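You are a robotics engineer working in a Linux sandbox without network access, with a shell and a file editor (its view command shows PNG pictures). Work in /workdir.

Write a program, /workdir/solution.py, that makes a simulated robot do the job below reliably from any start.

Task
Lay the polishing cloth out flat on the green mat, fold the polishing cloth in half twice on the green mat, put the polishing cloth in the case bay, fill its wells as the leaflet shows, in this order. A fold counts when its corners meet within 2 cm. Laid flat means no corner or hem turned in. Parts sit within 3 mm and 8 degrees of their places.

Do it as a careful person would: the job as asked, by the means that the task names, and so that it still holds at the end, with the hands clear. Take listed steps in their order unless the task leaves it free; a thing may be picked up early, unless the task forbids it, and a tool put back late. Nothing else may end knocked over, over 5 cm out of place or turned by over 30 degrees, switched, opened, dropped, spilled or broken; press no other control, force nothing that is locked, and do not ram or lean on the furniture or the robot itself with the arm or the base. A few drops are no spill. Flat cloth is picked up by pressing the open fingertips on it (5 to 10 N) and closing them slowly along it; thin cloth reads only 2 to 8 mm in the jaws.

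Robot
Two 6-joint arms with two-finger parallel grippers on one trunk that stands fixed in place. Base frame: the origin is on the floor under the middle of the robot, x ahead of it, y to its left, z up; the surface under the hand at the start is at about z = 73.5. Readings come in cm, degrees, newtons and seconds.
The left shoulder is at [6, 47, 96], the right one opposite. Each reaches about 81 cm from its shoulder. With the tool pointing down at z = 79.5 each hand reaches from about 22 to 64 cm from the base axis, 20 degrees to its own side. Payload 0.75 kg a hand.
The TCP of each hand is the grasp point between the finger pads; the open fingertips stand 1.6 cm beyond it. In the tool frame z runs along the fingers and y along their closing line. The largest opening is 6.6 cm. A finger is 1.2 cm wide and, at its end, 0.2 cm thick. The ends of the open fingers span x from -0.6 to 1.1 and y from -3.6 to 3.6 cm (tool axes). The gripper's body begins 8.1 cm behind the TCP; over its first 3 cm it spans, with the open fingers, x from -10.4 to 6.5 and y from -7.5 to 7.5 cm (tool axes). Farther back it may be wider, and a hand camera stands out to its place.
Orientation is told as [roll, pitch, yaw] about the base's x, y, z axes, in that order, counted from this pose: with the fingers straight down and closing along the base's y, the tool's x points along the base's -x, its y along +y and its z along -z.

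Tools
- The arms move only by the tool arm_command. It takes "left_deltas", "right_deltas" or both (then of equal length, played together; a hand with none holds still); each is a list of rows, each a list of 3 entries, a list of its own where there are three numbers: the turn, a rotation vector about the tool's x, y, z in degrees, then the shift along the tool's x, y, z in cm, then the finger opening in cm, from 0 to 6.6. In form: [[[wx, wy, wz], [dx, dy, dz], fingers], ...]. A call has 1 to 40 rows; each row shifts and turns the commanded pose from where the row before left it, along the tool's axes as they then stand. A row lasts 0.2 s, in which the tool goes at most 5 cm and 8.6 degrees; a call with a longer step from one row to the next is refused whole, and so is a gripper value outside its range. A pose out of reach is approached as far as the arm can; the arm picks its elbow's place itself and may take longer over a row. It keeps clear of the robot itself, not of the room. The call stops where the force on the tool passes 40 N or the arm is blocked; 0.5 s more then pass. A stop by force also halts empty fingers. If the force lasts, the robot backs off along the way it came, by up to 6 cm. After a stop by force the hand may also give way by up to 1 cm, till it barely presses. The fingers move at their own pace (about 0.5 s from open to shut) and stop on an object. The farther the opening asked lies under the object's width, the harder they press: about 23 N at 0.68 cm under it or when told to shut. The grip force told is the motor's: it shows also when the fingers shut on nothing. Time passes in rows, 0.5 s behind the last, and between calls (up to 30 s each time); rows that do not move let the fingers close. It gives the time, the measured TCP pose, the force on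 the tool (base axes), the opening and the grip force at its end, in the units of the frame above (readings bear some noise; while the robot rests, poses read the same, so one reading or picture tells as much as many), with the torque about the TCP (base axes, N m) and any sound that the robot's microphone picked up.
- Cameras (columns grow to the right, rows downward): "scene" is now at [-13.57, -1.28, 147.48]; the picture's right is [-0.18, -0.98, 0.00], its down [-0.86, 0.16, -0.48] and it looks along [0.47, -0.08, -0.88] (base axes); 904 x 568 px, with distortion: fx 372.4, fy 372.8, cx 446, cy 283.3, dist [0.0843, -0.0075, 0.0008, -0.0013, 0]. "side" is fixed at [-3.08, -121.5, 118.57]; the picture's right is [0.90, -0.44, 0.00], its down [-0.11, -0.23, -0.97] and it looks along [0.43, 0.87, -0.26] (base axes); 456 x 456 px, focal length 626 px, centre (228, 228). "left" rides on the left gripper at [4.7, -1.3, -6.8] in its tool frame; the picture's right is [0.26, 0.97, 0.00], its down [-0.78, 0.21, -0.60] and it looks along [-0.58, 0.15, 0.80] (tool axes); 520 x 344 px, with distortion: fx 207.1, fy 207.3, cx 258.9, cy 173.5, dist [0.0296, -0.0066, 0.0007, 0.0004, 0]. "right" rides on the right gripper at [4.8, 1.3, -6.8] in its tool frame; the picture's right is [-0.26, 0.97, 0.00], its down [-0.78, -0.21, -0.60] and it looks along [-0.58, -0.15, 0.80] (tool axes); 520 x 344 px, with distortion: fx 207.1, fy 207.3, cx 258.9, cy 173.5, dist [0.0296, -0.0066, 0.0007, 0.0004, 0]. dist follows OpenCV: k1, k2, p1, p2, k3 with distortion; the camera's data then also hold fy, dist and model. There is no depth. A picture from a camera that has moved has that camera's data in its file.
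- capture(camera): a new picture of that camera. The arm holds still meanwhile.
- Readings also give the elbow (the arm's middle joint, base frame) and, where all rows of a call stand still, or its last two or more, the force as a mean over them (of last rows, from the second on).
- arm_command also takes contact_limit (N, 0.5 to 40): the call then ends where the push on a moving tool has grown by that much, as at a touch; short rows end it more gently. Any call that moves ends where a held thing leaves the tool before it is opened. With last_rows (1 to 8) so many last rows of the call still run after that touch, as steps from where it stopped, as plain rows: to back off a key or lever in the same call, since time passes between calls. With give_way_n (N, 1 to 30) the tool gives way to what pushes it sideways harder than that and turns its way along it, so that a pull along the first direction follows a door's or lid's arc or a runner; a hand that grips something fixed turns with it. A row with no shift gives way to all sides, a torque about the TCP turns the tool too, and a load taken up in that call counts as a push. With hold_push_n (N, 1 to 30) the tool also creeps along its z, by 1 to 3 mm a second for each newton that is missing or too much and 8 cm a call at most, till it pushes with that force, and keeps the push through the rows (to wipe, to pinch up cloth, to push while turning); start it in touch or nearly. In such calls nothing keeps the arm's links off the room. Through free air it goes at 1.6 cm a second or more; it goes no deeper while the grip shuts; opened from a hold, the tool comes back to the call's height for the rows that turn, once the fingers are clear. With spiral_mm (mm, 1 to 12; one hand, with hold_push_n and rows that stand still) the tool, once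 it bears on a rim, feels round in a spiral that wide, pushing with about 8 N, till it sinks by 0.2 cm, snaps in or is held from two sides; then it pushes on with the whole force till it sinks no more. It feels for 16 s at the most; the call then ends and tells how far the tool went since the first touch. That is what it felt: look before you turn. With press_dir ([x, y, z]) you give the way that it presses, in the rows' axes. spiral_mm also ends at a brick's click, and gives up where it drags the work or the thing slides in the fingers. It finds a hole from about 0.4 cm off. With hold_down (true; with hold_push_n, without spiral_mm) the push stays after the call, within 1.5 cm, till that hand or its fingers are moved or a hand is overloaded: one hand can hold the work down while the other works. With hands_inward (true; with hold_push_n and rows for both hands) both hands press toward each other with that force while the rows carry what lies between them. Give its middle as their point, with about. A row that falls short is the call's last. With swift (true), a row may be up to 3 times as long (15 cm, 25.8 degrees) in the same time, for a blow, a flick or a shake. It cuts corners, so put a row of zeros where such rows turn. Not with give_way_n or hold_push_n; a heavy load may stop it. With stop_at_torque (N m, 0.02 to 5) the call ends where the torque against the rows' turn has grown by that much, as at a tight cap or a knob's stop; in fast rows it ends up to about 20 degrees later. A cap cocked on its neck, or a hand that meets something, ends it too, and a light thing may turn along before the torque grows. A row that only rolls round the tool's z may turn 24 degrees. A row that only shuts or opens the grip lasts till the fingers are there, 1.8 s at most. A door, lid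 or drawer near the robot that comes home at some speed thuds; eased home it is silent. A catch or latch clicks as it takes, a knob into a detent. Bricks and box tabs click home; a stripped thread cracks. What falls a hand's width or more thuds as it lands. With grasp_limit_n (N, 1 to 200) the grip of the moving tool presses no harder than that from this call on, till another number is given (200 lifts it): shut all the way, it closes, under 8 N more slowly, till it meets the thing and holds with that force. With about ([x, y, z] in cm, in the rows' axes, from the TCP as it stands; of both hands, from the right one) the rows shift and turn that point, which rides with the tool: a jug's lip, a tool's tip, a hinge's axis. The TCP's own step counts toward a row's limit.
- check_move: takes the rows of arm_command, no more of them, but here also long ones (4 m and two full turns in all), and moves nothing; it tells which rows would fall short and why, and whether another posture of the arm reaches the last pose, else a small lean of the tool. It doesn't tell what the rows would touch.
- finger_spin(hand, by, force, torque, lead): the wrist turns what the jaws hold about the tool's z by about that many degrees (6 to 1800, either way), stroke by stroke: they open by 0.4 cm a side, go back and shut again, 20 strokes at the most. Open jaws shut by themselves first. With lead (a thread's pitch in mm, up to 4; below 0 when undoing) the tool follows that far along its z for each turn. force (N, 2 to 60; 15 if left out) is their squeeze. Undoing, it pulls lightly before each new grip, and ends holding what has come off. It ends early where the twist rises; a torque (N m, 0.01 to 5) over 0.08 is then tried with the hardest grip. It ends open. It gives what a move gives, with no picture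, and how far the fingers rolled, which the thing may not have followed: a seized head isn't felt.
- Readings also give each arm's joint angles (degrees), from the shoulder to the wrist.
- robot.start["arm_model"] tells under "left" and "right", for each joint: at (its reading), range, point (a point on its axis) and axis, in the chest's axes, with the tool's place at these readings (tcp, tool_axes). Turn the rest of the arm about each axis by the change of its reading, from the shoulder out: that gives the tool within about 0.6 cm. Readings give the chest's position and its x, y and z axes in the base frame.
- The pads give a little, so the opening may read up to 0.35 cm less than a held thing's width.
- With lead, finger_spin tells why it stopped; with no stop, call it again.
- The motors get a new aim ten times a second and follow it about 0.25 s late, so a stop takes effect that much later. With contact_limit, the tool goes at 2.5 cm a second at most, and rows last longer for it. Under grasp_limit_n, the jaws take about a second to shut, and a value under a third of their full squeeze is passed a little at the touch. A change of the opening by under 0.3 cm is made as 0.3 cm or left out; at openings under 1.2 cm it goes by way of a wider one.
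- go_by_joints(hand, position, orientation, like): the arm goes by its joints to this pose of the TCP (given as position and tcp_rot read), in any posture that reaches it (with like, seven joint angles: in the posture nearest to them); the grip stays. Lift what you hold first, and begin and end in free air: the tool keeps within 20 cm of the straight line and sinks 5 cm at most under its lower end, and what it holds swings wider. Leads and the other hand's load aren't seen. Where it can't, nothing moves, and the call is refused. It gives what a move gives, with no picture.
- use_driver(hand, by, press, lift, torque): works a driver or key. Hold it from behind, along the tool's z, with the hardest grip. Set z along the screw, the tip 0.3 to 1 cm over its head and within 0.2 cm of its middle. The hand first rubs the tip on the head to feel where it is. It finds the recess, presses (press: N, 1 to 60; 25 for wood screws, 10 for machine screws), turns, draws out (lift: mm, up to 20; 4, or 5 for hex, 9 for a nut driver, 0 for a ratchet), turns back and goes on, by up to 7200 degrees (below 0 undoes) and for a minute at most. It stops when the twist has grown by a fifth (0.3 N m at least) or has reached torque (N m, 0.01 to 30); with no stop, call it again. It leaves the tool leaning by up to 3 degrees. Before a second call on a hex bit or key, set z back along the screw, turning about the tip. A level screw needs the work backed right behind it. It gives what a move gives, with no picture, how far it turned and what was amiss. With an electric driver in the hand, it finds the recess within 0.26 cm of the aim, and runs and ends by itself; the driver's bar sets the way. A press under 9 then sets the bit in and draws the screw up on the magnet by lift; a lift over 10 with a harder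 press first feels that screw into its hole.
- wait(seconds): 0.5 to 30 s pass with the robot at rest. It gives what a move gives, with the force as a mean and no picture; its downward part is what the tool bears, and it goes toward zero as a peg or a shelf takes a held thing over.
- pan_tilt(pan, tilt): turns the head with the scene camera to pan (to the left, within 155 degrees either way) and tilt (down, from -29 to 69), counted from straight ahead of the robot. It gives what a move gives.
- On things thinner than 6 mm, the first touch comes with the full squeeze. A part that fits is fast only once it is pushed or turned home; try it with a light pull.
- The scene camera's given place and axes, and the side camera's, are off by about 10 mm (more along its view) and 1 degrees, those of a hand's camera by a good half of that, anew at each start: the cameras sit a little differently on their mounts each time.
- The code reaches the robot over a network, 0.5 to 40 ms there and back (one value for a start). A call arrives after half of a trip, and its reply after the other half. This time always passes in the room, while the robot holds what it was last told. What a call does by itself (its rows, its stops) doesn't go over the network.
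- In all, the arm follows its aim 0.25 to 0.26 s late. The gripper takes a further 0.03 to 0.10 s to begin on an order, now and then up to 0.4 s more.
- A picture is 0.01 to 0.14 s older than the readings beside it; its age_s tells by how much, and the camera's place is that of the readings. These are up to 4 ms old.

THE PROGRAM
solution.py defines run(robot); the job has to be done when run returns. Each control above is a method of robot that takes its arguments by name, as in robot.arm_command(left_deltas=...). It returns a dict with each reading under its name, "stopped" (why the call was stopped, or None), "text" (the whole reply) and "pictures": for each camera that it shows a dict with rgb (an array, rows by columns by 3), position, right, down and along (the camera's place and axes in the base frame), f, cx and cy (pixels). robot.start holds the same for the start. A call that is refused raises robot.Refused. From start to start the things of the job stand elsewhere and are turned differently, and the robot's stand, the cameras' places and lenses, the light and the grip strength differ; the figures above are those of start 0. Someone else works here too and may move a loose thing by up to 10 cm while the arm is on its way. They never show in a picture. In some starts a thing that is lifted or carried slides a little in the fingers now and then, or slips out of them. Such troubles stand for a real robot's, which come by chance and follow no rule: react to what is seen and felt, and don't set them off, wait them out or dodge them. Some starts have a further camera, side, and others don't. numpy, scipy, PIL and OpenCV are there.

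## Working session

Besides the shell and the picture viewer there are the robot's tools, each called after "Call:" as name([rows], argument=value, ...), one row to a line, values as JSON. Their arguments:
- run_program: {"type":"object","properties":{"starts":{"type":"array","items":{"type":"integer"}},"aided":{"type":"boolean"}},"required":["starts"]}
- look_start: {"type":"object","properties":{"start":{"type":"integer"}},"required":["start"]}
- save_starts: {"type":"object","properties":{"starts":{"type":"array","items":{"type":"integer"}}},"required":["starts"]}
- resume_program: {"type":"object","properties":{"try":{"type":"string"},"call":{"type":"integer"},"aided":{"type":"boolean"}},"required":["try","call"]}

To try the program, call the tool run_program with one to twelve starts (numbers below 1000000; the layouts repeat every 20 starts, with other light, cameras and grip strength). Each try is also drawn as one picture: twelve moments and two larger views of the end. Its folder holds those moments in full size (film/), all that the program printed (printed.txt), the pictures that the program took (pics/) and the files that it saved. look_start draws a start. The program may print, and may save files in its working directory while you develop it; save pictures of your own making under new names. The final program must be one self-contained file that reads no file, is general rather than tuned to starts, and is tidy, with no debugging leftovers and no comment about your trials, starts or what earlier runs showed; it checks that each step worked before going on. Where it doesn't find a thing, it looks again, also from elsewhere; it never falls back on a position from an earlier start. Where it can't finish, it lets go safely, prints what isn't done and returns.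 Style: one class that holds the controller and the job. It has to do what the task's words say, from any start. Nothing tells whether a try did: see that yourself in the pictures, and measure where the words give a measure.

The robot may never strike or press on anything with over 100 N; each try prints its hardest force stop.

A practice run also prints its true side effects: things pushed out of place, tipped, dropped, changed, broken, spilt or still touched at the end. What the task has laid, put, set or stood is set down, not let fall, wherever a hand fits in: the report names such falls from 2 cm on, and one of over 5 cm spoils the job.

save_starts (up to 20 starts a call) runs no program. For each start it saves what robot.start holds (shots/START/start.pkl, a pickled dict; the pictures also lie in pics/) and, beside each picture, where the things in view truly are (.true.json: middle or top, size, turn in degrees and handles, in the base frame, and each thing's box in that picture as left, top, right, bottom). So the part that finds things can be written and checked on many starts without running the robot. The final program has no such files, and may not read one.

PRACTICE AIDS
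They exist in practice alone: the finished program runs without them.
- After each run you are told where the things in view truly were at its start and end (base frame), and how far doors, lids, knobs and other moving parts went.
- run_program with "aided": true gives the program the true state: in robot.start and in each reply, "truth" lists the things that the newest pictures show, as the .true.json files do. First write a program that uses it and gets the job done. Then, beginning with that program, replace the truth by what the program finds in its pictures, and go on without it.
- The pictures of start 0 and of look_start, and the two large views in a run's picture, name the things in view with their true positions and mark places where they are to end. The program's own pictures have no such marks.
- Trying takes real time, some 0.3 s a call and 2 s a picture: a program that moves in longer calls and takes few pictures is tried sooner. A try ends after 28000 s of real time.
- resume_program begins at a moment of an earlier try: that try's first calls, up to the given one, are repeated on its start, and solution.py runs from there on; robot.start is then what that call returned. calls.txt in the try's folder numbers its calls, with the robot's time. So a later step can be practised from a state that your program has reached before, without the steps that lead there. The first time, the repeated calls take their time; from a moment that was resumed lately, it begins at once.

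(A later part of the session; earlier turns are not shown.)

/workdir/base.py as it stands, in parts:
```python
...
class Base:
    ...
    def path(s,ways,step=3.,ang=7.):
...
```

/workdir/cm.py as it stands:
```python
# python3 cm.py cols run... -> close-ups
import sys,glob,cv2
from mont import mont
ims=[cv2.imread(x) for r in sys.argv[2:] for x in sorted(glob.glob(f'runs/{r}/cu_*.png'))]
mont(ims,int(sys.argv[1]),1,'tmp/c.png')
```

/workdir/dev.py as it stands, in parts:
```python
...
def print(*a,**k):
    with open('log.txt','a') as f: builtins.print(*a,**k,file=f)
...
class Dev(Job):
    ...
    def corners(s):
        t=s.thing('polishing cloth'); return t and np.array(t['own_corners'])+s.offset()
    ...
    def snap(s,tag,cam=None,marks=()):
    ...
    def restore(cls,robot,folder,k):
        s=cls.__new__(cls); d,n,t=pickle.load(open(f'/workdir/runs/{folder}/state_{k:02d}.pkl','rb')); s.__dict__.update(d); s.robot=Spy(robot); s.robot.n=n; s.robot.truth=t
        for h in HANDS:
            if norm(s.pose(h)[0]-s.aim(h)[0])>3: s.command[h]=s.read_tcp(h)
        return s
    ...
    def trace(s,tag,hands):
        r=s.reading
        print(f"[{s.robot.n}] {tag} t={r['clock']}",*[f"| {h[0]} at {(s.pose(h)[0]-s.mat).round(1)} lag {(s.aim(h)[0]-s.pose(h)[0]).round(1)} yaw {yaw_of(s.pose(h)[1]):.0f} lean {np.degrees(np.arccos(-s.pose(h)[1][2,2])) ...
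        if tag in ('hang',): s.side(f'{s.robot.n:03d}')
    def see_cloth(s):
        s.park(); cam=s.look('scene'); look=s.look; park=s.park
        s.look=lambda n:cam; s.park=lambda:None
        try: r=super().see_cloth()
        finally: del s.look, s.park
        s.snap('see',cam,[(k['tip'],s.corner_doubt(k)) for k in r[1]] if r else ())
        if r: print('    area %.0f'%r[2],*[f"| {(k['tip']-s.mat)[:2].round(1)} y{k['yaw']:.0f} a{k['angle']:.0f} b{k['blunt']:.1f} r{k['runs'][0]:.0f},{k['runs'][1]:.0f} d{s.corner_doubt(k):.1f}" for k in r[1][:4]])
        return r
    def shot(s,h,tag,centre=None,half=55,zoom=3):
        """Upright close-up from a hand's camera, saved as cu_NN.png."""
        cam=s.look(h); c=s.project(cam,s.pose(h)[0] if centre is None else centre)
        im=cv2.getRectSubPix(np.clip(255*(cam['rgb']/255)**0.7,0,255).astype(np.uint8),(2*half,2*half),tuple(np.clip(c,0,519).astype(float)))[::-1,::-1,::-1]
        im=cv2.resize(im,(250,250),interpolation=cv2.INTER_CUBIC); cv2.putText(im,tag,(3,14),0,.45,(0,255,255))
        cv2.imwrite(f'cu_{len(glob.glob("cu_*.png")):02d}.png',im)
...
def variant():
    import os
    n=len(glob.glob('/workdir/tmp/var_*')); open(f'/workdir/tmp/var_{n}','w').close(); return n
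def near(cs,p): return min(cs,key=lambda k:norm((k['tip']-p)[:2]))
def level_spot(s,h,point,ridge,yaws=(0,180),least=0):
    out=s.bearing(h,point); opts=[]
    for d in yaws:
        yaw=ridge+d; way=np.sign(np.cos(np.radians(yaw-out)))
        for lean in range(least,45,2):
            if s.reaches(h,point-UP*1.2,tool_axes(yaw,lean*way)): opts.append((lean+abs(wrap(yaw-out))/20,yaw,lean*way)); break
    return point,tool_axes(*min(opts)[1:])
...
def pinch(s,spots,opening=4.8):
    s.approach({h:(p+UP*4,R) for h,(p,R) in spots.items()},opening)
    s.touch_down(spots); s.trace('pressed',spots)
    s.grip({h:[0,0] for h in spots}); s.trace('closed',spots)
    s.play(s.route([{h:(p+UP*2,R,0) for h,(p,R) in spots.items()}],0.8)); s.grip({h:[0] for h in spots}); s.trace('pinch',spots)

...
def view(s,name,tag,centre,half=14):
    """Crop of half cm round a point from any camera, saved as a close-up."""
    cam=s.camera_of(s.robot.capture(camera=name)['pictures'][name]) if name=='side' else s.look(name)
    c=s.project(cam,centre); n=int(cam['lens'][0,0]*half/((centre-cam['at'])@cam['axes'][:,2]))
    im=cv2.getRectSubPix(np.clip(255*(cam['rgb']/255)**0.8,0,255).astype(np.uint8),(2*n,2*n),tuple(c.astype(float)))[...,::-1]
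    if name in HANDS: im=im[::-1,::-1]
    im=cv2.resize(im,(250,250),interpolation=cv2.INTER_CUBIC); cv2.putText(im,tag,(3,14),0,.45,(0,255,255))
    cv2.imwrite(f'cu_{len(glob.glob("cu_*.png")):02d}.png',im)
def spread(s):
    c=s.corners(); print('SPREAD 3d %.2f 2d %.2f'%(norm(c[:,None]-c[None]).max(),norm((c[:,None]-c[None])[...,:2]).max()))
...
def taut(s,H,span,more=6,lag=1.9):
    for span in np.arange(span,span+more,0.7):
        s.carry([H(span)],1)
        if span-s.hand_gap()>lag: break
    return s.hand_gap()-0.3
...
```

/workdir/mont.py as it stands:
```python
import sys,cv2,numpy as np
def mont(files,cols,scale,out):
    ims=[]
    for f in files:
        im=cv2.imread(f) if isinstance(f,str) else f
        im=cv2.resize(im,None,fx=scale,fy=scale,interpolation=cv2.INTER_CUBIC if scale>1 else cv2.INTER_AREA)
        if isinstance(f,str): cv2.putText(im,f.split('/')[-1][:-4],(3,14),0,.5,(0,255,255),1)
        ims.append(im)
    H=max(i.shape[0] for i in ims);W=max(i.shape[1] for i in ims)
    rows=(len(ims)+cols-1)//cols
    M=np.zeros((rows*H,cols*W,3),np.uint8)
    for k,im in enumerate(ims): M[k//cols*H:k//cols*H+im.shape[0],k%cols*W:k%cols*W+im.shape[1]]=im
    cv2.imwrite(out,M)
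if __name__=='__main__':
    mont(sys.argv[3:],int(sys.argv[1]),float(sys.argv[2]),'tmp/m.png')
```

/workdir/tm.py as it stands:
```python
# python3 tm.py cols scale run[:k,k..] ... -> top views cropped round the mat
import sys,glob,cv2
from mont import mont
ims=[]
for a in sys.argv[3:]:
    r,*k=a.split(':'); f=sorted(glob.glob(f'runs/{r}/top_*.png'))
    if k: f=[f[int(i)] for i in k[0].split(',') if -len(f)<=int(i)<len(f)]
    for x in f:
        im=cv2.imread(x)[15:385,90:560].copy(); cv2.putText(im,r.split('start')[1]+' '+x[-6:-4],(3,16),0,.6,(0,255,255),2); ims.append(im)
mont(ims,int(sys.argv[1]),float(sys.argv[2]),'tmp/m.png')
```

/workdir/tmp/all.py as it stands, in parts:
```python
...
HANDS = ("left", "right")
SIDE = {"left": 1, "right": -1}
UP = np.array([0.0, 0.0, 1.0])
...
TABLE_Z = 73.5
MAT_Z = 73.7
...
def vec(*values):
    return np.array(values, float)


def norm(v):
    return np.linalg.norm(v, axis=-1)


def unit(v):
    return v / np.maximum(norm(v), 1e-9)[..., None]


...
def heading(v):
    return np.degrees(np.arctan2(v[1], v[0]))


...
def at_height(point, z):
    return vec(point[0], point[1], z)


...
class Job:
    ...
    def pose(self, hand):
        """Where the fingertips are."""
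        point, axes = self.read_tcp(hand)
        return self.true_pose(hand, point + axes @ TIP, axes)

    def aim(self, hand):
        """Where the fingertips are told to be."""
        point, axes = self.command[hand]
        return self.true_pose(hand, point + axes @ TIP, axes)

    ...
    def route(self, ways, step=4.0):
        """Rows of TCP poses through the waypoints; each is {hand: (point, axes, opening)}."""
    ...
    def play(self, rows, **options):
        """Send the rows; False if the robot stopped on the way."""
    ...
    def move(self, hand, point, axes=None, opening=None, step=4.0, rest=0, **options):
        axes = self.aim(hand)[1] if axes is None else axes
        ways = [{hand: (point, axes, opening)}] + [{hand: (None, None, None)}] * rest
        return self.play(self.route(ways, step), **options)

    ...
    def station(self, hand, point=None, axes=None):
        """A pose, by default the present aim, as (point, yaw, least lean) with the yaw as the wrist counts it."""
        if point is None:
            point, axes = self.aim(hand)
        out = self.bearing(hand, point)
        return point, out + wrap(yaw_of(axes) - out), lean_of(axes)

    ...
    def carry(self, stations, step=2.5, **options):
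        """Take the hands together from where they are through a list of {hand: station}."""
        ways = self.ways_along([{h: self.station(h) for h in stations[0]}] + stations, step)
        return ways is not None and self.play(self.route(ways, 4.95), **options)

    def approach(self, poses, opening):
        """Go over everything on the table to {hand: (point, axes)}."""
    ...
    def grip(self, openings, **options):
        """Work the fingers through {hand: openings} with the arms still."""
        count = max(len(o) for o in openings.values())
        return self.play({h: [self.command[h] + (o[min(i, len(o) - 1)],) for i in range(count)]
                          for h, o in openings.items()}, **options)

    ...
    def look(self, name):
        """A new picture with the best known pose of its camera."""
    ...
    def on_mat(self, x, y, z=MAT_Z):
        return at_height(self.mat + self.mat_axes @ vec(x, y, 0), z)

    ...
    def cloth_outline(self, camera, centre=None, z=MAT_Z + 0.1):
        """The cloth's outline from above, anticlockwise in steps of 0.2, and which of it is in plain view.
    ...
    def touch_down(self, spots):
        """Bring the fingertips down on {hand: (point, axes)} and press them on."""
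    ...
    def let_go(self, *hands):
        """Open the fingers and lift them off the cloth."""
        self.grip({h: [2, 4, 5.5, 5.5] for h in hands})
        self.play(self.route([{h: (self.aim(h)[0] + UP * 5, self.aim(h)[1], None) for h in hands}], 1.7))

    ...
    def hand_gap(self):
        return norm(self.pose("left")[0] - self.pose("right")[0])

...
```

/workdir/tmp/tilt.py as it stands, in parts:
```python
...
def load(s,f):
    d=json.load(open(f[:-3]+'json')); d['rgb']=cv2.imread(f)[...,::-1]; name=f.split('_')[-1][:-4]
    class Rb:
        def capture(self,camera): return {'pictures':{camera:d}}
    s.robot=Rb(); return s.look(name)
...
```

```bash
cd /workdir; cat src/40_cloth_hand.py dev.py; cat v.sh vv.sh
```

```text
    # ----------------------------------------------------- handling the cloth

    def surface(self, point):
        return MAT_Z if np.abs((point - self.mat) @ self.mat_axes)[:2].max() < MAT / 2 else TABLE_Z

    def corner_spot(self, hand, corner, inset, skew=0):
        """Where and how to pinch a corner with level fingertips, best across its middle line; or None."""
        point = corner["tip"] + toward(corner["yaw"]) * inset
        point = at_height(point, self.surface(point))
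        out = self.bearing(hand, point)
        options = []
        for change in range(-180, 180, 10):
            yaw = corner["yaw"] + skew + change
            if abs(wrap(yaw - out)) > 130:
                continue
            way = np.sign(np.cos(np.radians(yaw - out)))
            for lean in range(0, 39 if way > 0 else 31, 2):
                if self.reaches(hand, point - UP * 1.2, tool_axes(yaw, lean * way)):
                    options.append((lean / 2 + abs(wrap(change, 180)) + abs(wrap(yaw - out)) / 20, yaw, lean * way))
                    break
        return (point, tool_axes(*min(options)[1:])) if options else None

    def touch_down(self, spots):
        """Bring the fingertips down on {hand: (point, axes)} and press them on."""
        for height in (3.2, 2.4, 1.8, 1.3, 0.9, 0.6):
            self.steer({h: (point + UP * height, axes) for h, (point, axes) in spots.items()})
        free = {h: self.reading[h + "_ft_force"][2] for h in spots}
        sink = {h: self.pose(h)[0][2] - point[2] + 0.35 for h, (point, _) in spots.items()}
        for _ in range(4):
            self.play(self.route([{h: (self.aim(h)[0] - UP * sink[h], self.aim(h)[1], None) for h in spots}], 0.6))
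            sink = {h: 0.3 * (self.reading[h + "_ft_force"][2] - free[h] < 6) for h in spots}
            if not any(sink.values()):
                break

    def holds_cloth(self, hand):
        return self.opening[hand] == 0 and self.reading[hand + "_opening"] > 0.06

    def take_corners(self, corners, inset=1.1):
        """Pinch {hand: corner} and lift them a little; False if one cannot be had."""
        corners = dict(corners)
        for more, skew in ((0, 0), (0.3, 0), (0.5, 40), (0.8, -40)):
            spots = {h: self.corner_spot(h, corners[h], inset + more, skew) for h in corners if not self.holds_cloth(h)}
            if None in spots.values():
                return False
            self.approach({h: (point + UP * 4.5, axes) for h, (point, axes) in spots.items()}, OPEN)
            for h in spots:
                corners[h] = self.corner_from_hand(h, corners[h])
                spots[h] = corners[h] and self.corner_spot(h, corners[h], inset + more, skew)
                if spots[h] is None:
                    return False
                self.grip_turn[h] = yaw_of(spots[h][1]) - corners[h]["yaw"]
            self.approach({h: (point + UP * 4, axes) for h, (point, axes) in spots.items()}, 4.6 + 2 * more)
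            self.touch_down(spots)
            self.grip({h: [0, 0] for h in spots})
            self.play(self.route([{h: (point + UP * 2, axes, 0) for h, (point, axes) in spots.items()}], 0.8))
            self.grip({h: [0] for h in spots})
            self.trace("pinch", spots)
            if all(self.holds_cloth(h) for h in corners):
                return True
        return False

    def held_station(self, hand, point, inward, least=0):
        """The station at which the held corner's middle line points inward, as far as the wrist turns."""
        yaw, out = self.station(hand)[1], self.bearing(hand, point)
        return point, np.clip(yaw + wrap(inward + self.grip_turn[hand] - yaw), out - 140, out + 140), least

    def let_go(self, *hands):
        """Open the fingers and lift them off the cloth."""
        self.grip({h: [2, 4, 5.5, 5.5] for h in hands})
        self.play(self.route([{h: (self.aim(h)[0] + UP * 5, self.aim(h)[1], None) for h in hands}], 1.7))

    def drag_corner(self, hand, corner, goal):
        """Draw the cloth along the table by one corner."""
        if not self.take_corners({hand: corner}):
            return False
        start = self.aim(hand)[0]
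        back = heading(start - goal)
        self.carry([{hand: self.held_station(hand, at_height(goal + toward(back) * gap, z), back)}
                    for gap, z in ((6, MAT_Z + 3), (2.5, MAT_Z + 0.8), (0, MAT_Z + 0.3))])
        self.trace("dragged", [hand])
        self.let_go(hand)
        return True

    def hem_stations(self, x, y, height, span, way, least=0):
        """Both hands on a hem that lies across at x, with the cloth toward way (1 ahead, -1 behind)."""
        return {h: self.held_station(h, vec(x, y + SIDE[h] * span / 2, MAT_Z + height), -SIDE[h] * (90 - 45 * way),
                                     least) for h in HANDS}

    def hang(self, x, y, span, way):
        """Lift the two held corners till the cloth hangs free at x, with the hem between them drawn straight."""
        now = {h: self.station(h) for h in HANDS}
        gap = np.clip(norm(now["left"][0] - now["right"][0]), 20, span - 1)
        self.carry([{h: (point + UP * 4, yaw, lean) for h, (point, yaw, lean) in now.items()},
                    self.hem_stations(x, y, CLOTH - 7, gap, way, 25)], 3.5)
        self.carry([self.hem_stations(x, y, CLOTH + 3, span, way, 25)], 1.4)
        self.trace("hang", HANDS)
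        return all(self.holds_cloth(h) for h in HANDS)

    def hand_gap(self):
        return norm(self.pose("left")[0] - self.pose("right")[0])

    def draw_taut(self, x, y, height, span, way):
        """Part the hands till the hem between them holds them back; gives the span that it allows."""
        for span in np.arange(span, span + 9, 0.7):
            self.carry([self.hem_stations(x, y, height, span, way, 25)], 1)
            if span - self.hand_gap() > 1.9:
                break
        return self.hand_gap() - 0.3

    def lay(self, start, end, y, span, way, run=9, speed=4.6, height=CLOTH + 2.5):
        """Swing the hanging cloth's lower hem out to x = start and draw the rest flat to x = end."""
        while self.ways_along([self.hem_stations(start, y, height, span, way)] * 2) is None:
            start -= 0.5 * way
        lean = max(25, *(lean_of(axes) for _, axes, _ in
                         self.ways_along([self.hem_stations(start, y, height, span, way)] * 2)[0].values()))
        self.carry([self.hem_stations(start - way * run, y, height, span, way, lean)], 1)
        stations = [self.hem_stations(start + (end - start) * part, y, z, span, way, lean * (1 - part))
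                    for part, z in ((0, height), (0.8, 6), (0.93, 1.5), (1, 0.3))]
        while len(stations) > 2 and self.ways_along(stations) is None:
            stations.pop()
        self.carry(stations, speed)
        self.trace("laid", HANDS)
        self.let_go(*HANDS)

    def trace(self, tag, hands):
        pass
import glob,sys,time,pickle
_src=''.join(open(f).read() for f in sorted(glob.glob('/workdir/src/[0-9]*.py')))
exec(compile(_src,'/workdir/tmp/all.py','exec'))
try: open('/workdir/tmp/all.py','w').write(_src)
except OSError: pass
np.set_printoptions(precision=2,suppress=True,linewidth=200)
def rpy(R): return Rotation.from_matrix(R@TOOL_DOWN).as_euler('xyz',degrees=True)
import builtins
def print(*a,**k):
    with open('log.txt','a') as f: builtins.print(*a,**k,file=f)
class Spy:
    """Robot wrapper that keeps the truth and prints stops."""
    def __init__(s,robot):
        s.r=robot; s.start=robot.start; s.Refused=robot.Refused; s.truth=robot.start.get('truth'); s.n=0; s.clock=0
    def __getattr__(s,name):
        def call(**kw):
            r=getattr(s.r,name)(**kw); s.n+=1; s.clock=r.get('clock',s.clock)
            if name=='capture' and 'truth' in r: s.truth=r['truth']
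            if r.get('stopped'): print(f'  [{s.n}] STOP',r['stopped'][:160])
            if name=='arm_command':
                for l in r['text'].split('\n'):
                    if not l.startswith(('left_','right_','clock','chest','head','left joints allow','right joints allow','truth','stops so far')) and not r.get('stopped') and l.strip(): print(f'  [{s.n}] TEXT',l[:250])
            return r
        return call
class Dev(Job):
    def __init__(s,robot):
        super().__init__(Spy(robot)); s.k=0
    def thing(s,name):
        for t in s.robot.truth or []:
            if t['name']==name: return t
    def show(s,h,tag=''):
        r=s.reading; p,R=s.pose(h); a,B=s.aim(h)
        print(f"[{s.robot.n}] {tag} t={r['clock']} {h} aim {a} {rpy(B).round()} off {p-a} F {r[h+'_ft_force']} op {r[h+'_opening']} gf {r[h+'_grip_force']}")
    def offset(s):
        t=s.thing('green mat'); return s.mat-np.array(t['top']) if t else np.zeros(3)
    def corners(s):
        t=s.thing('polishing cloth'); return t and np.array(t['own_corners'])+s.offset()
    def topview(s,cam,x0=-26,x1=24,y0=-44,y1=46,res=0.125,z=73.8):
        X=np.stack(np.meshgrid(np.arange(x1,x0,-res)+s.mat[0],np.arange(y1,y0,-res)+s.mat[1],[z],indexing='ij'),-1)[:,:,0]
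        im=np.clip(s.sample(cam['rgb'],s.project(cam,X)),0,255).astype(np.uint8)[...,::-1].copy()
        return im,lambda p:(int((s.mat[1]+y1-p[1])/res),int((s.mat[0]+x1-p[0])/res))
    def snap(s,tag,cam=None,marks=()):
        cam=cam or s.look('scene'); im,px=s.topview(cam); c=s.corners(); t=s.thing('polishing cloth')
        if c is not None:
            for i,p in enumerate(c): cv2.circle(im,px(p),2,(255,0,0),-1); cv2.putText(im,str(i),px(p),0,.5,(255,255,255))
            print(f'[{s.robot.n}] SNAP {s.k} {tag} t={s.robot.clock}',(c-s.mat).round(1).tolist(),'top',t['top_z'],'open',t['lies_open'])
        for p,d in marks: cv2.circle(im,px(p),5,(0,255,255) if d<1.2 else (0,0,255),1)
        cv2.putText(im,f'{s.k} {tag}',(3,16),0,.6,(0,255,255),2); cv2.imwrite(f'top_{s.k:02d}.png',im)
        pickle.dump((tag,dict(cam,rgb=np.clip(cam['rgb'],0,255).astype(np.uint8)),s.mat,s.mat_axes,c,t),open(f'snap_{s.k:02d}.pkl','wb')); s.k+=1
        pickle.dump(({k:v for k,v in s.__dict__.items() if k!='robot'},s.robot.n,s.robot.truth),open(f'state_{s.k-1:02d}.pkl','wb'))
        return cam
    @classmethod
    def restore(cls,robot,folder,k):
        s=cls.__new__(cls); d,n,t=pickle.load(open(f'/workdir/runs/{folder}/state_{k:02d}.pkl','rb')); s.__dict__.update(d); s.robot=Spy(robot); s.robot.n=n; s.robot.truth=t
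        for h in HANDS:
            if norm(s.pose(h)[0]-s.aim(h)[0])>3: s.command[h]=s.read_tcp(h)
        return s
    def setup(s):
        s.park(); assert s.calibrate_head()
        for h in HANDS: assert s.calibrate_arm(h); print(h,s.mount[h][0]-s.told_mount[h][0],[e for _,e in s.arm_errors[h]])
        print('mat',s.mat,rotvec(s.mat_axes),'offset',s.offset(),'head',s.head_error,s.gains)
    def side(s,tag):
        try: cv2.imwrite(f'side_{tag}.png',np.asarray(s.robot.capture(camera='side')['pictures']['side']['rgb'])[...,::-1])
        except Exception as e: pass
    def trace(s,tag,hands):
        r=s.reading
        print(f"[{s.robot.n}] {tag} t={r['clock']}",*[f"| {h[0]} at {(s.pose(h)[0]-s.mat).round(1)} lag {(s.aim(h)[0]-s.pose(h)[0]).round(1)} yaw {yaw_of(s.pose(h)[1]):.0f} lean {np.degrees(np.arccos(-s.pose(h)[1][2,2])):.0f} F {r[h+'_ft_force']} op {r[h+'_opening']} gf {r[h+'_grip_force']}" for h in hands])
        if tag in ('hang',): s.side(f'{s.robot.n:03d}')
    def see_cloth(s):
        s.park(); cam=s.look('scene'); look=s.look; park=s.park
        s.look=lambda n:cam; s.park=lambda:None
        try: r=super().see_cloth()
        finally: del s.look, s.park
        s.snap('see',cam,[(k['tip'],s.corner_doubt(k)) for k in r[1]] if r else ())
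        if r: print('    area %.0f'%r[2],*[f"| {(k['tip']-s.mat)[:2].round(1)} y{k['yaw']:.0f} a{k['angle']:.0f} b{k['blunt']:.1f} r{k['runs'][0]:.0f},{k['runs'][1]:.0f} d{s.corner_doubt(k):.1f}" for k in r[1][:4]])
        return r
    def shot(s,h,tag,centre=None,half=55,zoom=3):
        """Upright close-up from a hand's camera, saved as cu_NN.png."""
        cam=s.look(h); c=s.project(cam,s.pose(h)[0] if centre is None else centre)
        im=cv2.getRectSubPix(np.clip(255*(cam['rgb']/255)**0.7,0,255).astype(np.uint8),(2*half,2*half),tuple(np.clip(c,0,519).astype(float)))[::-1,::-1,::-1]
        im=cv2.resize(im,(250,250),interpolation=cv2.INTER_CUBIC); cv2.putText(im,tag,(3,14),0,.45,(0,255,255))
        cv2.imwrite(f'cu_{len(glob.glob("cu_*.png")):02d}.png',im)
    def look_away(s):
        s.park(); s.robot.pan_tilt(pan=150,tilt=-20)
def variant():
    import os
    n=len(glob.glob('/workdir/tmp/var_*')); open(f'/workdir/tmp/var_{n}','w').close(); return n
def near(cs,p): return min(cs,key=lambda k:norm((k['tip']-p)[:2]))
def level_spot(s,h,point,ridge,yaws=(0,180),least=0):
    out=s.bearing(h,point); opts=[]
    for d in yaws:
        yaw=ridge+d; way=np.sign(np.cos(np.radians(yaw-out)))
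        for lean in range(least,45,2):
            if s.reaches(h,point-UP*1.2,tool_axes(yaw,lean*way)): opts.append((lean+abs(wrap(yaw-out))/20,yaw,lean*way)); break
    return point,tool_axes(*min(opts)[1:])
def refit(s,h):
    cam=s.look(h); ch,seen=s.fit_camera(cam,s.mat_edges(),(12,5,2),vec(.5,.5,.4,1.5,1.5,1.5))
    before=s.pose(h); cam2=s.moved(cam,ch); t=s.pose_behind(cam2); b=s.pose_behind(cam)
    print('refit',h,seen.reshape(4,-1).sum(1),t[0]-b[0],rotvec(t[1]@b[1].T))
    if np.sort(seen.reshape(4,-1).sum(1))[1]>=5:
        for _ in range(2): s.note_arm_error(h,cam['read'],t)
def pinch(s,spots,opening=4.8):
    s.approach({h:(p+UP*4,R) for h,(p,R) in spots.items()},opening)
    s.touch_down(spots); s.trace('pressed',spots)
    s.grip({h:[0,0] for h in spots}); s.trace('closed',spots)
    s.play(s.route([{h:(p+UP*2,R,0) for h,(p,R) in spots.items()}],0.8)); s.grip({h:[0] for h in spots}); s.trace('pinch',spots)

def check(s,ways):
    rows=s.route(ways,4.9); d={}
    for h in rows:
        ps=[s.command[h]+(s.opening[h],)]+rows[h][:40]
        d[h+'_deltas']=[[rotvec(a[1].T@b[1]).tolist(),(a[1].T@(b[0]-a[0])).tolist(),float(b[2])] for a,b in zip(ps,ps[1:])]
    r=s.robot.check_move(**d); print('CHECK',r['text'][:400]); return r
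def edge_spot(s,h,edge,inward,yaw,lean,opening,tilt,gap=0.8):
    """Pose with the outer finger gap outside the edge and lower than the inner one."""
    R=turn(np.cross(inward,UP)*tilt)@tool_axes(yaw,lean)
    p=at_height(edge+inward*(opening/2-gap),MAT_Z+opening/2*np.sin(np.radians(tilt))+0.49*np.sin(np.radians(abs(lean))))
    return p,R
def plough(s,spots,inwards,opening,push,tilt):
    s.approach({h:(p+UP*4,R) for h,(p,R) in spots.items()},opening)
    s.touch_down(spots); s.trace('pressed',spots)
    a={h:s.aim(h) for h in spots}; n=6
    ways=[{h:(a[h][0]+inwards[h]*push*f-UP*opening/2*f*np.sin(np.radians(tilt)),a[h][1],opening*(1-f)) for h in spots} for f in np.repeat(np.arange(1,n+1)/n,2)]
    s.play(s.route(ways[:8],1))
    for h in spots: s.shot(h,f'{h} 2/3')
    s.play(s.route(ways[8:],1)); s.grip({h:[0,0] for h in spots}); s.trace('closed',spots)
    s.play(s.route([{h:(s.pose(h)[0]+UP*2.5,a[h][1],0) for h in spots}],0.8)); s.grip({h:[0] for h in spots}); s.trace('pinch',spots)
def view(s,name,tag,centre,half=14):
    """Crop of half cm round a point from any camera, saved as a close-up."""
    cam=s.camera_of(s.robot.capture(camera=name)['pictures'][name]) if name=='side' else s.look(name)
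    c=s.project(cam,centre); n=int(cam['lens'][0,0]*half/((centre-cam['at'])@cam['axes'][:,2]))
    im=cv2.getRectSubPix(np.clip(255*(cam['rgb']/255)**0.8,0,255).astype(np.uint8),(2*n,2*n),tuple(c.astype(float)))[...,::-1]
    if name in HANDS: im=im[::-1,::-1]
    im=cv2.resize(im,(250,250),interpolation=cv2.INTER_CUBIC); cv2.putText(im,tag,(3,14),0,.45,(0,255,255))
    cv2.imwrite(f'cu_{len(glob.glob("cu_*.png")):02d}.png',im)
def spread(s):
    c=s.corners(); print('SPREAD 3d %.2f 2d %.2f'%(norm(c[:,None]-c[None]).max(),norm((c[:,None]-c[None])[...,:2]).max()))
def pair(s,centre,psi,span,z,inward,least=0):
    """Stations on a line with heading psi from the right hand to the left; inward: {hand: heading}."""
    return {h:s.held_station(h,at_height(centre+toward(psi)*SIDE[h]*span/2,MAT_Z+z),inward[h],least) for h in HANDS}
def taut(s,H,span,more=6,lag=1.9):
    for span in np.arange(span,span+more,0.7):
        s.carry([H(span)],1)
        if span-s.hand_gap()>lag: break
    return s.hand_gap()-0.3
def take(s,corners,inset,turns,leans,opening):
    def spot(h):
        k=corners[h]; p=k['tip']+toward(k['yaw'])*inset[h]
        return at_height(p,MAT_Z+0.49*np.sin(np.radians(abs(leans[h])))),tool_axes(k['yaw']+turns[h],leans[h])
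    for h in corners: s.approach({h:(spot(h)[0]+UP*5,spot(h)[1])},OPEN)
    for h in corners:
        k=s.corner_from_hand(h,corners[h]); print(h,'hand view',k and (k['tip']-corners[h]['tip'],k['yaw']-corners[h]['yaw'])); corners[h]=k or corners[h]; s.grip_turn[h]=turns[h]
    pinch(s,{h:spot(h) for h in corners},opening)
# v.sh run topidx : close-ups over top views
python3 tm.py 4 0.8 $1:$2; if ls runs/$1/cu_*.png >/dev/null 2>&1; then python3 cm.py ${3:-6} $1; python3 -c "
import cv2,numpy as np
a=cv2.imread('tmp/c.png');b=cv2.imread('tmp/m.png');w=max(a.shape[1],b.shape[1])
cv2.imwrite('tmp/m.png',np.vstack([np.pad(x,((0,0),(0,w-x.shape[1]),(0,0))) for x in (b,a)]))"; fi
# vv.sh n topidx cols : logs and pictures of the last n runs
R=$(ls runs | tail -$1); for r in $R; do echo == $r; cut -c1-${4:-200} runs/$r/log.txt | grep -v '^    area' | tail -n +2; done
python3 tm.py 5 0.64 $(for r in $R; do echo $r:$2; done); python3 cm.py ${3:-6} $R; python3 -c "
import cv2,numpy as np
a=cv2.imread('tmp/c.png');b=cv2.imread('tmp/m.png');w=max(a.shape[1],b.shape[1])
cv2.imwrite('tmp/m.png',np.vstack([np.pad(x,((0,0),(0,w-x.shape[1]),(0,0))) for x in (b,a)]))"
```

```bash
cd /workdir; cat runs/033_start0/solution.py; echo ------; cat runs/033_start0/log.txt | cut -c1-220; echo -----; cat runs/039_start0/solution.py; cat runs/039_start0/log.txt | cut -c1-220; cat tm.py cm.py
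```

```text
import sys; sys.path.insert(0,'/workdir')
from dev import *
from dev import print
def run(robot):
    s=Dev.restore(robot,'015_start0',5)
    o,cs,A=s.see_cloth(); c=s.corners()
    m={'left':(c[0]+c[3])/2,'right':(c[1]+c[2])/2}; ac=unit(at_height(m['left']-m['right'],0))
    pts={h:at_height(m[h]-ac*SIDE[h]*1.0,MAT_Z+0.1) for h in HANDS}
    S=lambda:{h:level_spot(s,h,pts[h],heading(ac)) for h in HANDS}
    s.approach({h:(p+UP*16,s.leaning(h,p+UP*16,yaw_of(R),lean_of(R))) for h,(p,R) in S().items()},OPEN)
    for h in HANDS: refit(s,h)
    S=lambda:{h:level_spot(s,h,pts[h],heading(-ac*SIDE[h]),(0,)) for h in HANDS}; pinch(s,S()); s.grip_turn={h:0 for h in HANDS}
    c=(pts['left']+pts['right'])/2; g=s.hand_gap()
    H=lambda c,psi,z,span,l=20:pair(s,c,psi,span,z,{'left':psi+180,'right':psi},l)
    s.carry([H(c,heading(ac),8,g),H(c,heading(ac),17,g)],1.5)
    psi=60; n=toward(psi+90); Q=s.on_mat(-3,1)+n*7.5
    s.carry([H(Q-n*13,psi,17,g)],2)
    span=taut(s,lambda sp:H(Q-n*13,psi,16.5,sp),g); print('gap',g,'span',span); s.snap('hung')
    s.carry([H(Q-n*19,psi,15.5,span),H(Q-n*10,psi,8,span),H(Q-n*4,psi,3,span,10),H(Q,psi,1,span,0)],3.5)
    s.trace('laid',HANDS); s.snap('laid')
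    s.let_go(*HANDS)
    s.see_cloth(); c=s.corners(); print('off',c[0]-c[3],c[1]-c[2])
------
[119] SNAP 6 see t=166.6 [[-16.9, 13.1, 1.1], [-16.0, -15.3, 0.3], [13.7, -15.1, 0.5], [11.4, 14.6, 0.5]] top 75.2 open 0.96
    area 842 | [ 14.1 -15. ] y136 a88 b0.2 r31,32 d0.0 | [12.1 14.8] y-133 a87 b0.4 r32,32 d0.3 | [-15.6 -15.9] y46 a86 b0.5 r32,32 d0.5 | [-15.9  13.7] y-55 a70 b0.4 r32,4 d1.3
refit left [19 17  9 29] [ 0.07 -0.01 -0.07] [-0.05  0.17 -1.1 ]
refit right [21 30  7 12] [-0.05  0.57 -0.08] [-0.32 -0.2   0.08]
[131] pressed t=177.9 | l at [-2.7 12.8  0.1] lag [ 0.1  0.  -0.8] yaw -87 lean 0 F [-13.7, 8.6, 13.3] op 4.74 gf 0.0 | r at [ -0.9 -14.    0.3] lag [-0.2 -0.  -0.7] yaw 93 lean 5 F [-13.7, -11.5, 9.7] op 4.83 gf 0.2
[132] closed t=183.8 | l at [-2.5 12.6  0.1] lag [-0.2  0.3 -0.9] yaw -87 lean 1 F [-7.9, 4.7, 9.7] op 0.3 gf 5.1 | r at [ -1.  -13.7   0.3] lag [-0.2 -0.3 -0.7] yaw 93 lean 5 F [-5.8, -4.4, 8.3] op 0.3 gf 3.2
[134] pinch t=185.8 | l at [-2.9 12.7  1.3] lag [0.2 0.2 0.8] yaw -87 lean 1 F [8.6, -6.7, -5.9] op 0.27 gf 4.2 | r at [ -1.6 -14.4   0.6] lag [0.4 0.2 1.5] yaw 93 lean 3 F [3.5, 4.0, -5.7] op 0.29 gf 3.3
gap 27.155047766186406 span 28.03765817200241
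[143] SNAP 7 hung t=195.0 [[9.0, 10.1, 2.9], [-6.4, -14.2, 2.2], [-5.4, -15.7, 2.2], [9.5, 9.5, 3.5]] top 91.2 open 0.07
[144] laid t=198.1 | l at [-2.3 16.1  1.4] lag [-0.2  0.8 -0.4] yaw -120 lean 1 F [2.3, -2.2, 1.4] op 0.27 gf 3.7 | r at [-16.1  -7.6   1. ] lag [-0.4  0.3 -0. ] yaw 61 lean 1 F [-5.5, -9.0, 3.4] op 0.29 gf 3.3
[145] SNAP 8 laid t=198.1 [[9.7, 10.3, 0.2], [-4.8, -15.4, 0.2], [-5.0, -15.9, 0.9], [9.3, 10.0, 1.0]] top 76.4 open 0.49
[149] SNAP 9 see t=206.6 [[9.7, 10.3, 0.2], [-4.8, -15.4, 0.2], [-5.0, -15.9, 0.9], [9.3, 10.0, 1.0]] top 74.7 open 0.52
    area 453 | [ -4.5 -16. ] y106 a94 b0.2 r32,16 d0.2 | [10.4 10.2] y-165 a87 b0.4 r16,32 d0.3 | [-3.1 17.6] y-76 a89 b0.5 r32,17 d0.5 | [-17.8  -8.8] y14 a86 b0.5 r16,32 d0.6
off [ 0.4  0.3 -0.8] [ 0.2  0.5 -0.7]
-----
import sys; sys.path.insert(0,'/workdir')
from dev import *
from dev import print
def run(robot):
    s=Dev.restore(robot,'023_start0',10); h='right'; v=variant()
    op,z,d=((5.0,3,5.5),(6.4,5,7))[v]
    o,cs,A=s.see_cloth(); T=lambda x,y:near(cs,s.on_mat(x,y))['tip']
    a,b=T(-11,15),T(-11,-15); inward=np.cross(unit(a-b),UP); along=unit(a-b)
    p=at_height((a+b)/2+inward*0.7,MAT_Z+0.3)
    pinch(s,{h:level_spot(s,h,p,heading(inward),(180,),20)},op)
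    R=s.aim(h)[1]; s.shot(h,'R')
    s.move(h,p+UP*z,R,step=0.7)
    for f in np.linspace(0.2,1,5): s.steer({h:(p-inward*d*f+UP*z,R)})
    s.trace('drag',[h]); s.snap('dragged'); c=s.corners()
    mid=at_height(c.mean(0),MAT_Z+0.3); q=s.pose(h)[0]; q=mid+inward*((q-mid)@inward+12.6)
    S=level_spot(s,'left',q,heading(inward),(0,),14); print('hem spot',q-s.mat,lean_of(S[1]))
    s.approach({'left':(q+UP*12+along*10,S[1])},OPEN); s.play(s.route([{'left':(q+UP*7,S[1],None)}],3)); s.shot('left','over',q+UP*2,80)
    s.touch_down({'left':S}); s.trace('pressed',['left']); s.shot('left','pressed',half=90)
    s.grip({'left':[0,0]}); s.move('left',q+UP*z,S[1],0,step=1,rest=1); s.trace('up',HANDS); s.shot('left','up',half=90); s.snap('both')
    st={k:s.station(k) for k in HANDS}; g=s.hand_gap(); c=at_height(s.pose('left')[0]+s.pose('right')[0],0)/2
    H=lambda dy,z,span:{k:(at_height(c+inward*SIDE[k]*span/2+along*dy,MAT_Z+z),st[k][1],st[k][2]) for k in HANDS}
    s.carry([H(0,17,g)],1.5); span=taut(s,lambda sp:H(0,17,sp),g,4,1.6); print('gap',g,'span',span)
    s.snap('hung'); view(s,'side','hung',at_height(c,MAT_Z+9),12); view(s,'scene','hung',at_height(c,MAT_Z+9),12)
    s.carry([H(5,16.5,span)],1); s.robot.wait(seconds=1)
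    print(s.carry([H(5,15.5,span),H(-4,8,span),H(-10,3.5,span),H(-13,1.3,span)],3))
    s.trace('laid',HANDS); s.let_go(*HANDS)
    s.play(s.route([{k:(s.aim(k)[0]+vec(0,SIDE[k]*10,8),s.aim(k)[1],None) for k in HANDS}],3))
    s.see_cloth(); spread(s)
[156] SNAP 11 see t=209.2 [[3.1, 13.8, 0.4], [4.1, -15.4, 0.1], [4.2, -15.9, 0.8], [2.8, 13.3, 1.1]] top 74.8 open 0.51
    area 452 | [  4.8 -16.1] y136 a88 b0.1 r32,17 d0.0 | [-10.5 -16.6] y46 a91 b0.4 r16,32 d0.4 | [-11.6  13.2] y-44 a88 b0.5 r32,17 d0.5 | [ 4.2 14.1] y-135 a80 b0.7 r17,13 d1.3
[165] pressed t=223.0 | r at [-10.2  -1.2   0.6] lag [-1.3  0.3 -1.2] yaw -177 lean 20 F [-9.6, -16.8, 9.9] op 6.19 gf 0.0
[166] closed t=228.7 | r at [-10.3  -0.7   0.6] lag [-1.2 -0.2 -1.2] yaw -177 lean 21 F [0.1, 3.2, 6.7] op 0.61 gf 4.8
[168] pinch t=231.3 | r at [-9.8 -2.2  0.9] lag [-0.6  0.6  1.4] yaw -178 lean 20 F [4.0, 8.7, -5.5] op 0.19 gf 23.1
[175] drag t=236.9 | r at [-17.3  -1.9   5.3] lag [-1.3  0.7  1. ] yaw -178 lean 20 F [5.4, 13.1, -4.9] op 0.19 gf 22.7
[176] SNAP 12 dragged t=236.9 [[-2.8, 8.6, 0.5], [-0.2, -11.4, 0.3], [-0.6, -11.2, 0.8], [-3.4, 8.0, 1.1]] top 79.7 open 0.4
hem spot [-4.7  -1.62  0.3 ] 14.0
[187] pressed t=248.1 | l at [-4.7 -1.7  0.4] lag [-1.2 -0.8 -1.1] yaw 2 lean 14 F [-10.0, 12.4, 10.4] op 6.56 gf 0.1
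[190] up t=253.0 | l at [-4.6 -0.9  3.9] lag [-0.1 -0.7  1.4] yaw 3 lean 13 F [-0.9, -0.9, -5.9] op 0.4 gf 22.9 | r at [-17.4  -1.9   5.5] lag [-1.1  0.6  0.8] yaw -178 lean 20 F [3.5, 7.5, -2.3] op 0.19 gf 22.5
[192] SNAP 13 both t=253.0 [[-2.3, 7.2, 0.1], [0.2, -7.9, 0.4], [0.7, -6.1, 0.4], [-2.0, 4.3, 1.5]] top 83.3 open 0.34
gap 12.953288574244 span 12.991434142952043
[198] SNAP 14 hung t=258.6 [[-1.2, 0.8, 8.4], [-0.3, -1.0, 7.2], [1.2, -2.5, 10.0], [-1.4, 0.9, 11.5]] top 95.9 open 0.12
True
[203] laid t=264.8 | l at [ -2.6 -13.4   1.9] lag [-1.4 -0.8 -0.6] yaw 2 lean 28 F [0.1, 3.2, 4.8] op 0.42 gf 23.3 | r at [-16.1 -14.8   1.2] lag [-0.9  0.2  0.1] yaw -178 lean 19 F [5.4, 7.2, -5.7] op 0.19 gf 22.8
[208] SNAP 15 see t=275.4 [[-1.9, -3.8, 0.7], [-0.6, -3.8, 0.1], [1.2, -6.4, 0.4], [-1.5, -5.6, 1.2]] top 77.1 open 0.27
    area 221 | [ -1.4 -19.1] y132 a79 b0.6 r5,13 d1.4 | [-16.2 -15. ] y15 a89 b0.1 r8,1 d1.6 | [-13.7  -2.7] y-50 a109 b0.6 r9,8 d1.7 | [ 1.6 -7.4] y-172 a124 b0.1 r1,15 d2.7
SPREAD 3d 4.06 2d 4.05
# python3 tm.py cols scale run[:k,k..] ... -> top views cropped round the mat
import sys,glob,cv2
from mont import mont
ims=[]
for a in sys.argv[3:]:
    r,*k=a.split(':'); f=sorted(glob.glob(f'runs/{r}/top_*.png'))
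    if k: f=[f[int(i)] for i in k[0].split(',') if -len(f)<=int(i)<len(f)]
    for x in f:
        im=cv2.imread(x)[15:385,90:560].copy(); cv2.putText(im,r.split('start')[1]+' '+x[-6:-4],(3,16),0,.6,(0,255,255),2); ims.append(im)
mont(ims,int(sys.argv[1]),float(sys.argv[2]),'tmp/m.png')
# python3 cm.py cols run... -> close-ups
import sys,glob,cv2
from mont import mont
ims=[cv2.imread(x) for r in sys.argv[2:] for x in sorted(glob.glob(f'runs/{r}/cu_*.png'))]
mont(ims,int(sys.argv[1]),1,'tmp/c.png')
```

```bash
cd /workdir; cat start0/pics/000_scene.true.json 2>/dev/null | head -60; ls shots/0 shots/0/pics; python3 -c "
import json
d=json.load(open('shots/0/pics/000_scene.true.json'))
print(json.dumps(d)[:5000])"
```

```text
shots/0:
pics
start.pkl

shots/0/pics:
000_left.json
000_left.png
000_left.true.json
000_right.json
000_right.png
000_right.true.json
000_scene.json
000_scene.png
000_scene.true.json
000_side.json
000_side.png
000_side.true.json
{"time_s": 0.0, "things": [{"name": "polishing cloth", "centre": [51.6, 38.3, 74.9], "corners": [[42.5, 30.1, 73.6], [57.3, 29.7, 73.9], [62.6, 35.6, 73.6], [50.4, 48.1, 72.9]], "top_z": 78.7, "own_corners": [[55.9, 45.3, 72.0], [48.5, 39.7, 73.6], [42.5, 30.1, 73.6], [62.6, 35.6, 73.6]], "lies_open": 0.27, "box": [190, 180, 284, 243]}, {"name": "green mat", "top": [51.0, 6.0, 73.7], "size": [37.0, 37.0], "yaw": -90.0}, {"name": "case bay", "top": [56.5, -25.0, 73.9], "size": [19.2, 19.2], "yaw": -90.0}, {"name": "lens spray", "centre": [32.7, -27.9, 77.9], "size": [2.8, 2.8, 8.8], "yaw": 76.0, "tilt": 0, "foot_top_z": [73.5, 82.3], "box": [513, 214, 531, 245]}, {"name": "dust blower", "centre": [41.3, -27.2, 77.9], "size": [3.8, 3.6, 8.8], "yaw": -83.0, "tilt": 0, "foot_top_z": [73.5, 82.3], "box": [502, 187, 517, 216]}, {"name":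 "swab tube", "centre": [33.1, -17.2, 77.3], "size": [2.3, 2.3, 7.6], "yaw": -169.0, "tilt": 0, "foot_top_z": [73.5, 81.1], "box": [471, 222, 483, 249]}, {"name": "dusting brush", "centre": [42.0, -33.4, 77.1], "size": [2.0, 1.9, 7.2], "yaw": -109.0, "tilt": 0, "foot_top_z": [73.5, 80.7], "box": [526, 184, 540, 210]}, {"name": "grease pot", "centre": [41.3, -20.6, 75.3], "size": [3.7, 3.7, 3.6], "yaw": 159.0, "tilt": 0, "foot_top_z": [73.5, 77.1], "box": [475, 201, 490, 222]}, {"name": "colour filter", "centre": [36.6, -38.0, 75.1], "size": [3.2, 3.2, 3.2], "yaw": -121.0, "tilt": 0, "foot_top_z": [73.5, 76.7], "box": [548, 208, 565, 226]}, {"name": "colour filter", "centre": [49.2, -49.6, 75.1], "size": [3.2, 3.2, 3.2], "yaw": 172.0, "tilt": 0, "foot_top_z": [73.5, 76.7], "box": [576, 162, 593, 180]}, {"name": "optics care case", "centre": [56.5, -30.0, 74.7], "size": [30.0, 20.0, 2.4], "yaw": -90.0, "tilt": 0, "foot_top_z": [73.5, 75.9], "box": [441, 126, 572, 204]}, {"name": "narrow copper plate", "centre": [37.0, -49.5, 74.9], "size": [2.1, 4.6, 0.4], "yaw": -90.0, "tilt": 0, "foot_top_z": [74.7, 75.1], "box": [594, 200, 609, 217]}, {"name": "wide copper plate", "centre": [37.0, -54.5, 74.9], "size": [4.5, 4.6, 0.4], "yaw": -90.0, "tilt": 0, "foot_top_z": [74.7, 75.1], "box": [608, 197, 634, 214]}, {"name": "plate rest", "centre": [37.0, -58.5, 74.1], "size": [4.4, 21.6, 1.2], "yaw": 0.0, "tilt": 0, "foot_top_z": [73.5, 74.7], "box": [589, 192, 683, 220]}, {"name": "wide copper plate", "centre": [37.0, -61.3, 74.9], "size": [4.5, 4.6, 0.4], "yaw": -90.0, "tilt": 0, "foot_top_z": [74.7, 75.1], "box": [635, 192, 662, 210]}, {"name": "lower cell frame", "centre": [47.0, -60.0, 74.1], "size": [12.4, 5.6, 1.2], "yaw": -90.0, "tilt": 0, "foot_top_z": [73.5, 74.7], "box": [597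, 161, 654, 188]}]}
```

View /workdir/start0/pics/000_scene.png

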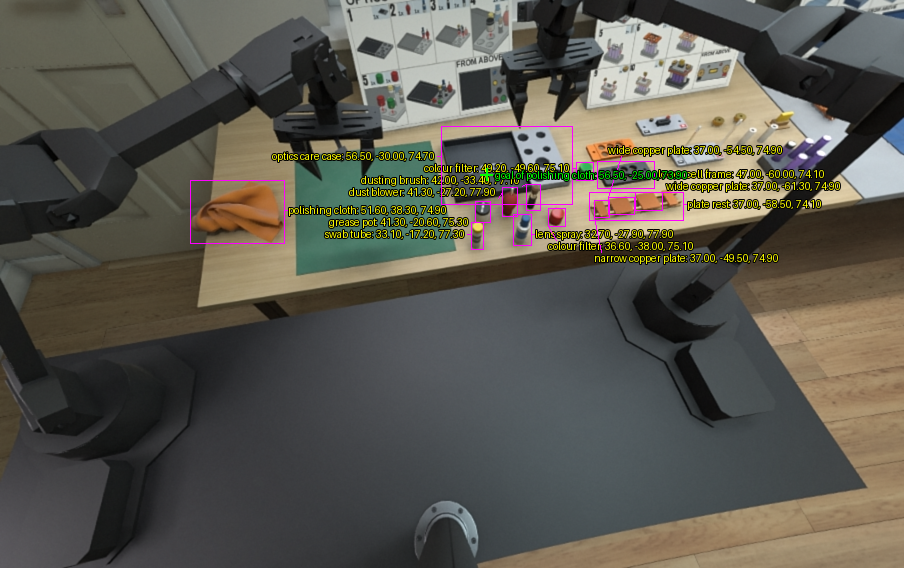

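```bash
cd /workdir; rm -f tmp/var_*; cat >> dev.py <<'EOF'
def slide(s,h,p,R,d,opening=4.6):
    """Press the fingertips on and slide them by d."""
    s.approach({h:(p+UP*4,R)},opening); s.touch_down({h:(p,R)}); p0=s.pose(h)[0]; s.trace('slide0',[h])
    for i in range(12):
        left=norm(d)-(s.pose(h)[0]-p0)@unit(d)
        if left<0.15: break
        s.move(h,s.aim(h)[0]+unit(d)*min(0.8,max(left,0.3)),step=0.4)
    s.trace('slide1',[h])
    s.move(h,s.pose(h)[0]+UP*3.5,step=1)
EOF
cat > solution.py <<'EOF'
import sys; sys.path.insert(0,'/workdir')
from dev import *
from dev import print
def run(robot):
    s=Dev.restore(robot,'023_start0',10); v=variant()
    o,cs,A=s.see_cloth(); T=lambda x,y:near(cs,s.on_mat(x,y))['tip']
    a,b=T(-11,15),T(-11,-15); inward=np.cross(unit(a-b),UP); along=unit(a-b)
    if v==0:
        h='left'; p=at_height(a-along*2.5+inward*1.0,MAT_Z+0.2)
        pinch(s,{h:level_spot(s,h,p,heading(inward),(0,),0)},4.0)
        s.move(h,p+UP*1.5+along*14+inward*2,step=1.5); s.let_go(h)
        o,cs,A=s.see_cloth(); c=s.corners()
        k=c[[0,3]].mean(0); al=unit(at_height(c[0]-c[1],0)); inw=np.cross(UP,al)
        q=at_height(k-al*4+inw*1.2,TABLE_Z+0.2); print('spot',q-s.mat)
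        pinch(s,{h:level_spot(s,h,q,heading(-inw),(0,),0)},4.6); s.shot(h,'up2')
        s.move(h,q+UP*7,step=1.5,rest=1); s.trace('up',[h]); s.shot(h,'up7',half=90); s.snap('up')
        return
    d=(0,1.2,1.8)[v]; h='left'
    c=s.corners(); hem=(c[0]+c[1])/2
    S=lambda p:level_spot(s,h,at_height(p,MAT_Z+0.3),heading(inward),(0,),14)
    slide(s,h,*S(hem-inward*2),-inward*d); s.snap('slid')
    s.move(h,hem+UP*3.5,rest=1); s.shot(h,'slid',hem,80)
    pts,pl=s.cloth_outline(s.look(h),hem); m=pl&(np.abs((pts-hem)@along)<3)&(np.abs((pts-hem)@inward)<2); e=np.median((pts[m]-hem)@inward); print('edge',e,m.sum())
    q=hem+inward*(e-0.05)
    s.touch_down({h:S(q)}); s.trace('pressed',[h]); s.shot(h,'pressed',half=90)
    s.grip({h:[0,0]}); s.shot(h,'closed'); s.move(h,q+UP*3,S(q)[1],0,step=1,rest=1); s.trace('up',[h]); s.shot(h,'up',half=90); s.snap('L')
    p=at_height((a+b)/2+inward*1.7,MAT_Z+0.3)
    pts,pl=s.cloth_outline(s.look('scene')); m=(np.abs((pts-p)@along)<3)&(np.abs((pts-p)@inward)<4); print('fold edge',np.median((pts[m]-p)@inward),m.sum())
    p=p+inward*(np.median((pts[m]-p)@inward)+0.9)
    pinch(s,{'right':level_spot(s,'right',p,heading(inward),(180,),20)},4.6); s.snap('both')
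    st={k:s.station(k) for k in HANDS}; g=s.hand_gap(); c=at_height(s.pose('left')[0]+s.pose('right')[0],0)/2
    H=lambda dy,z,span:{k:(at_height(c+inward*SIDE[k]*span/2+along*dy,MAT_Z+z),st[k][1],st[k][2]) for k in HANDS}
    s.carry([H(0,17,g)],1.5); span=taut(s,lambda sp:H(0,17,sp),g,3,1.4); print('gap',g,'span',span)
    s.snap('hung'); view(s,'side','hung',at_height(c,MAT_Z+9),12); view(s,'scene','hung',at_height(c,MAT_Z+9),12)
    s.carry([H(5,16.5,span)],1); s.robot.wait(seconds=1)
    print(s.carry([H(5,15.5,span),H(-4,8,span),H(-10,3.5,span),H(-13,1.3,span)],3))
    s.trace('laid',HANDS); s.let_go(*HANDS)
    s.play(s.route([{k:(s.aim(k)[0]+vec(0,SIDE[k]*10,8),s.aim(k)[1],None) for k in HANDS}],3))
    s.see_cloth(); spread(s)
EOF
```

```text
(no output)
```

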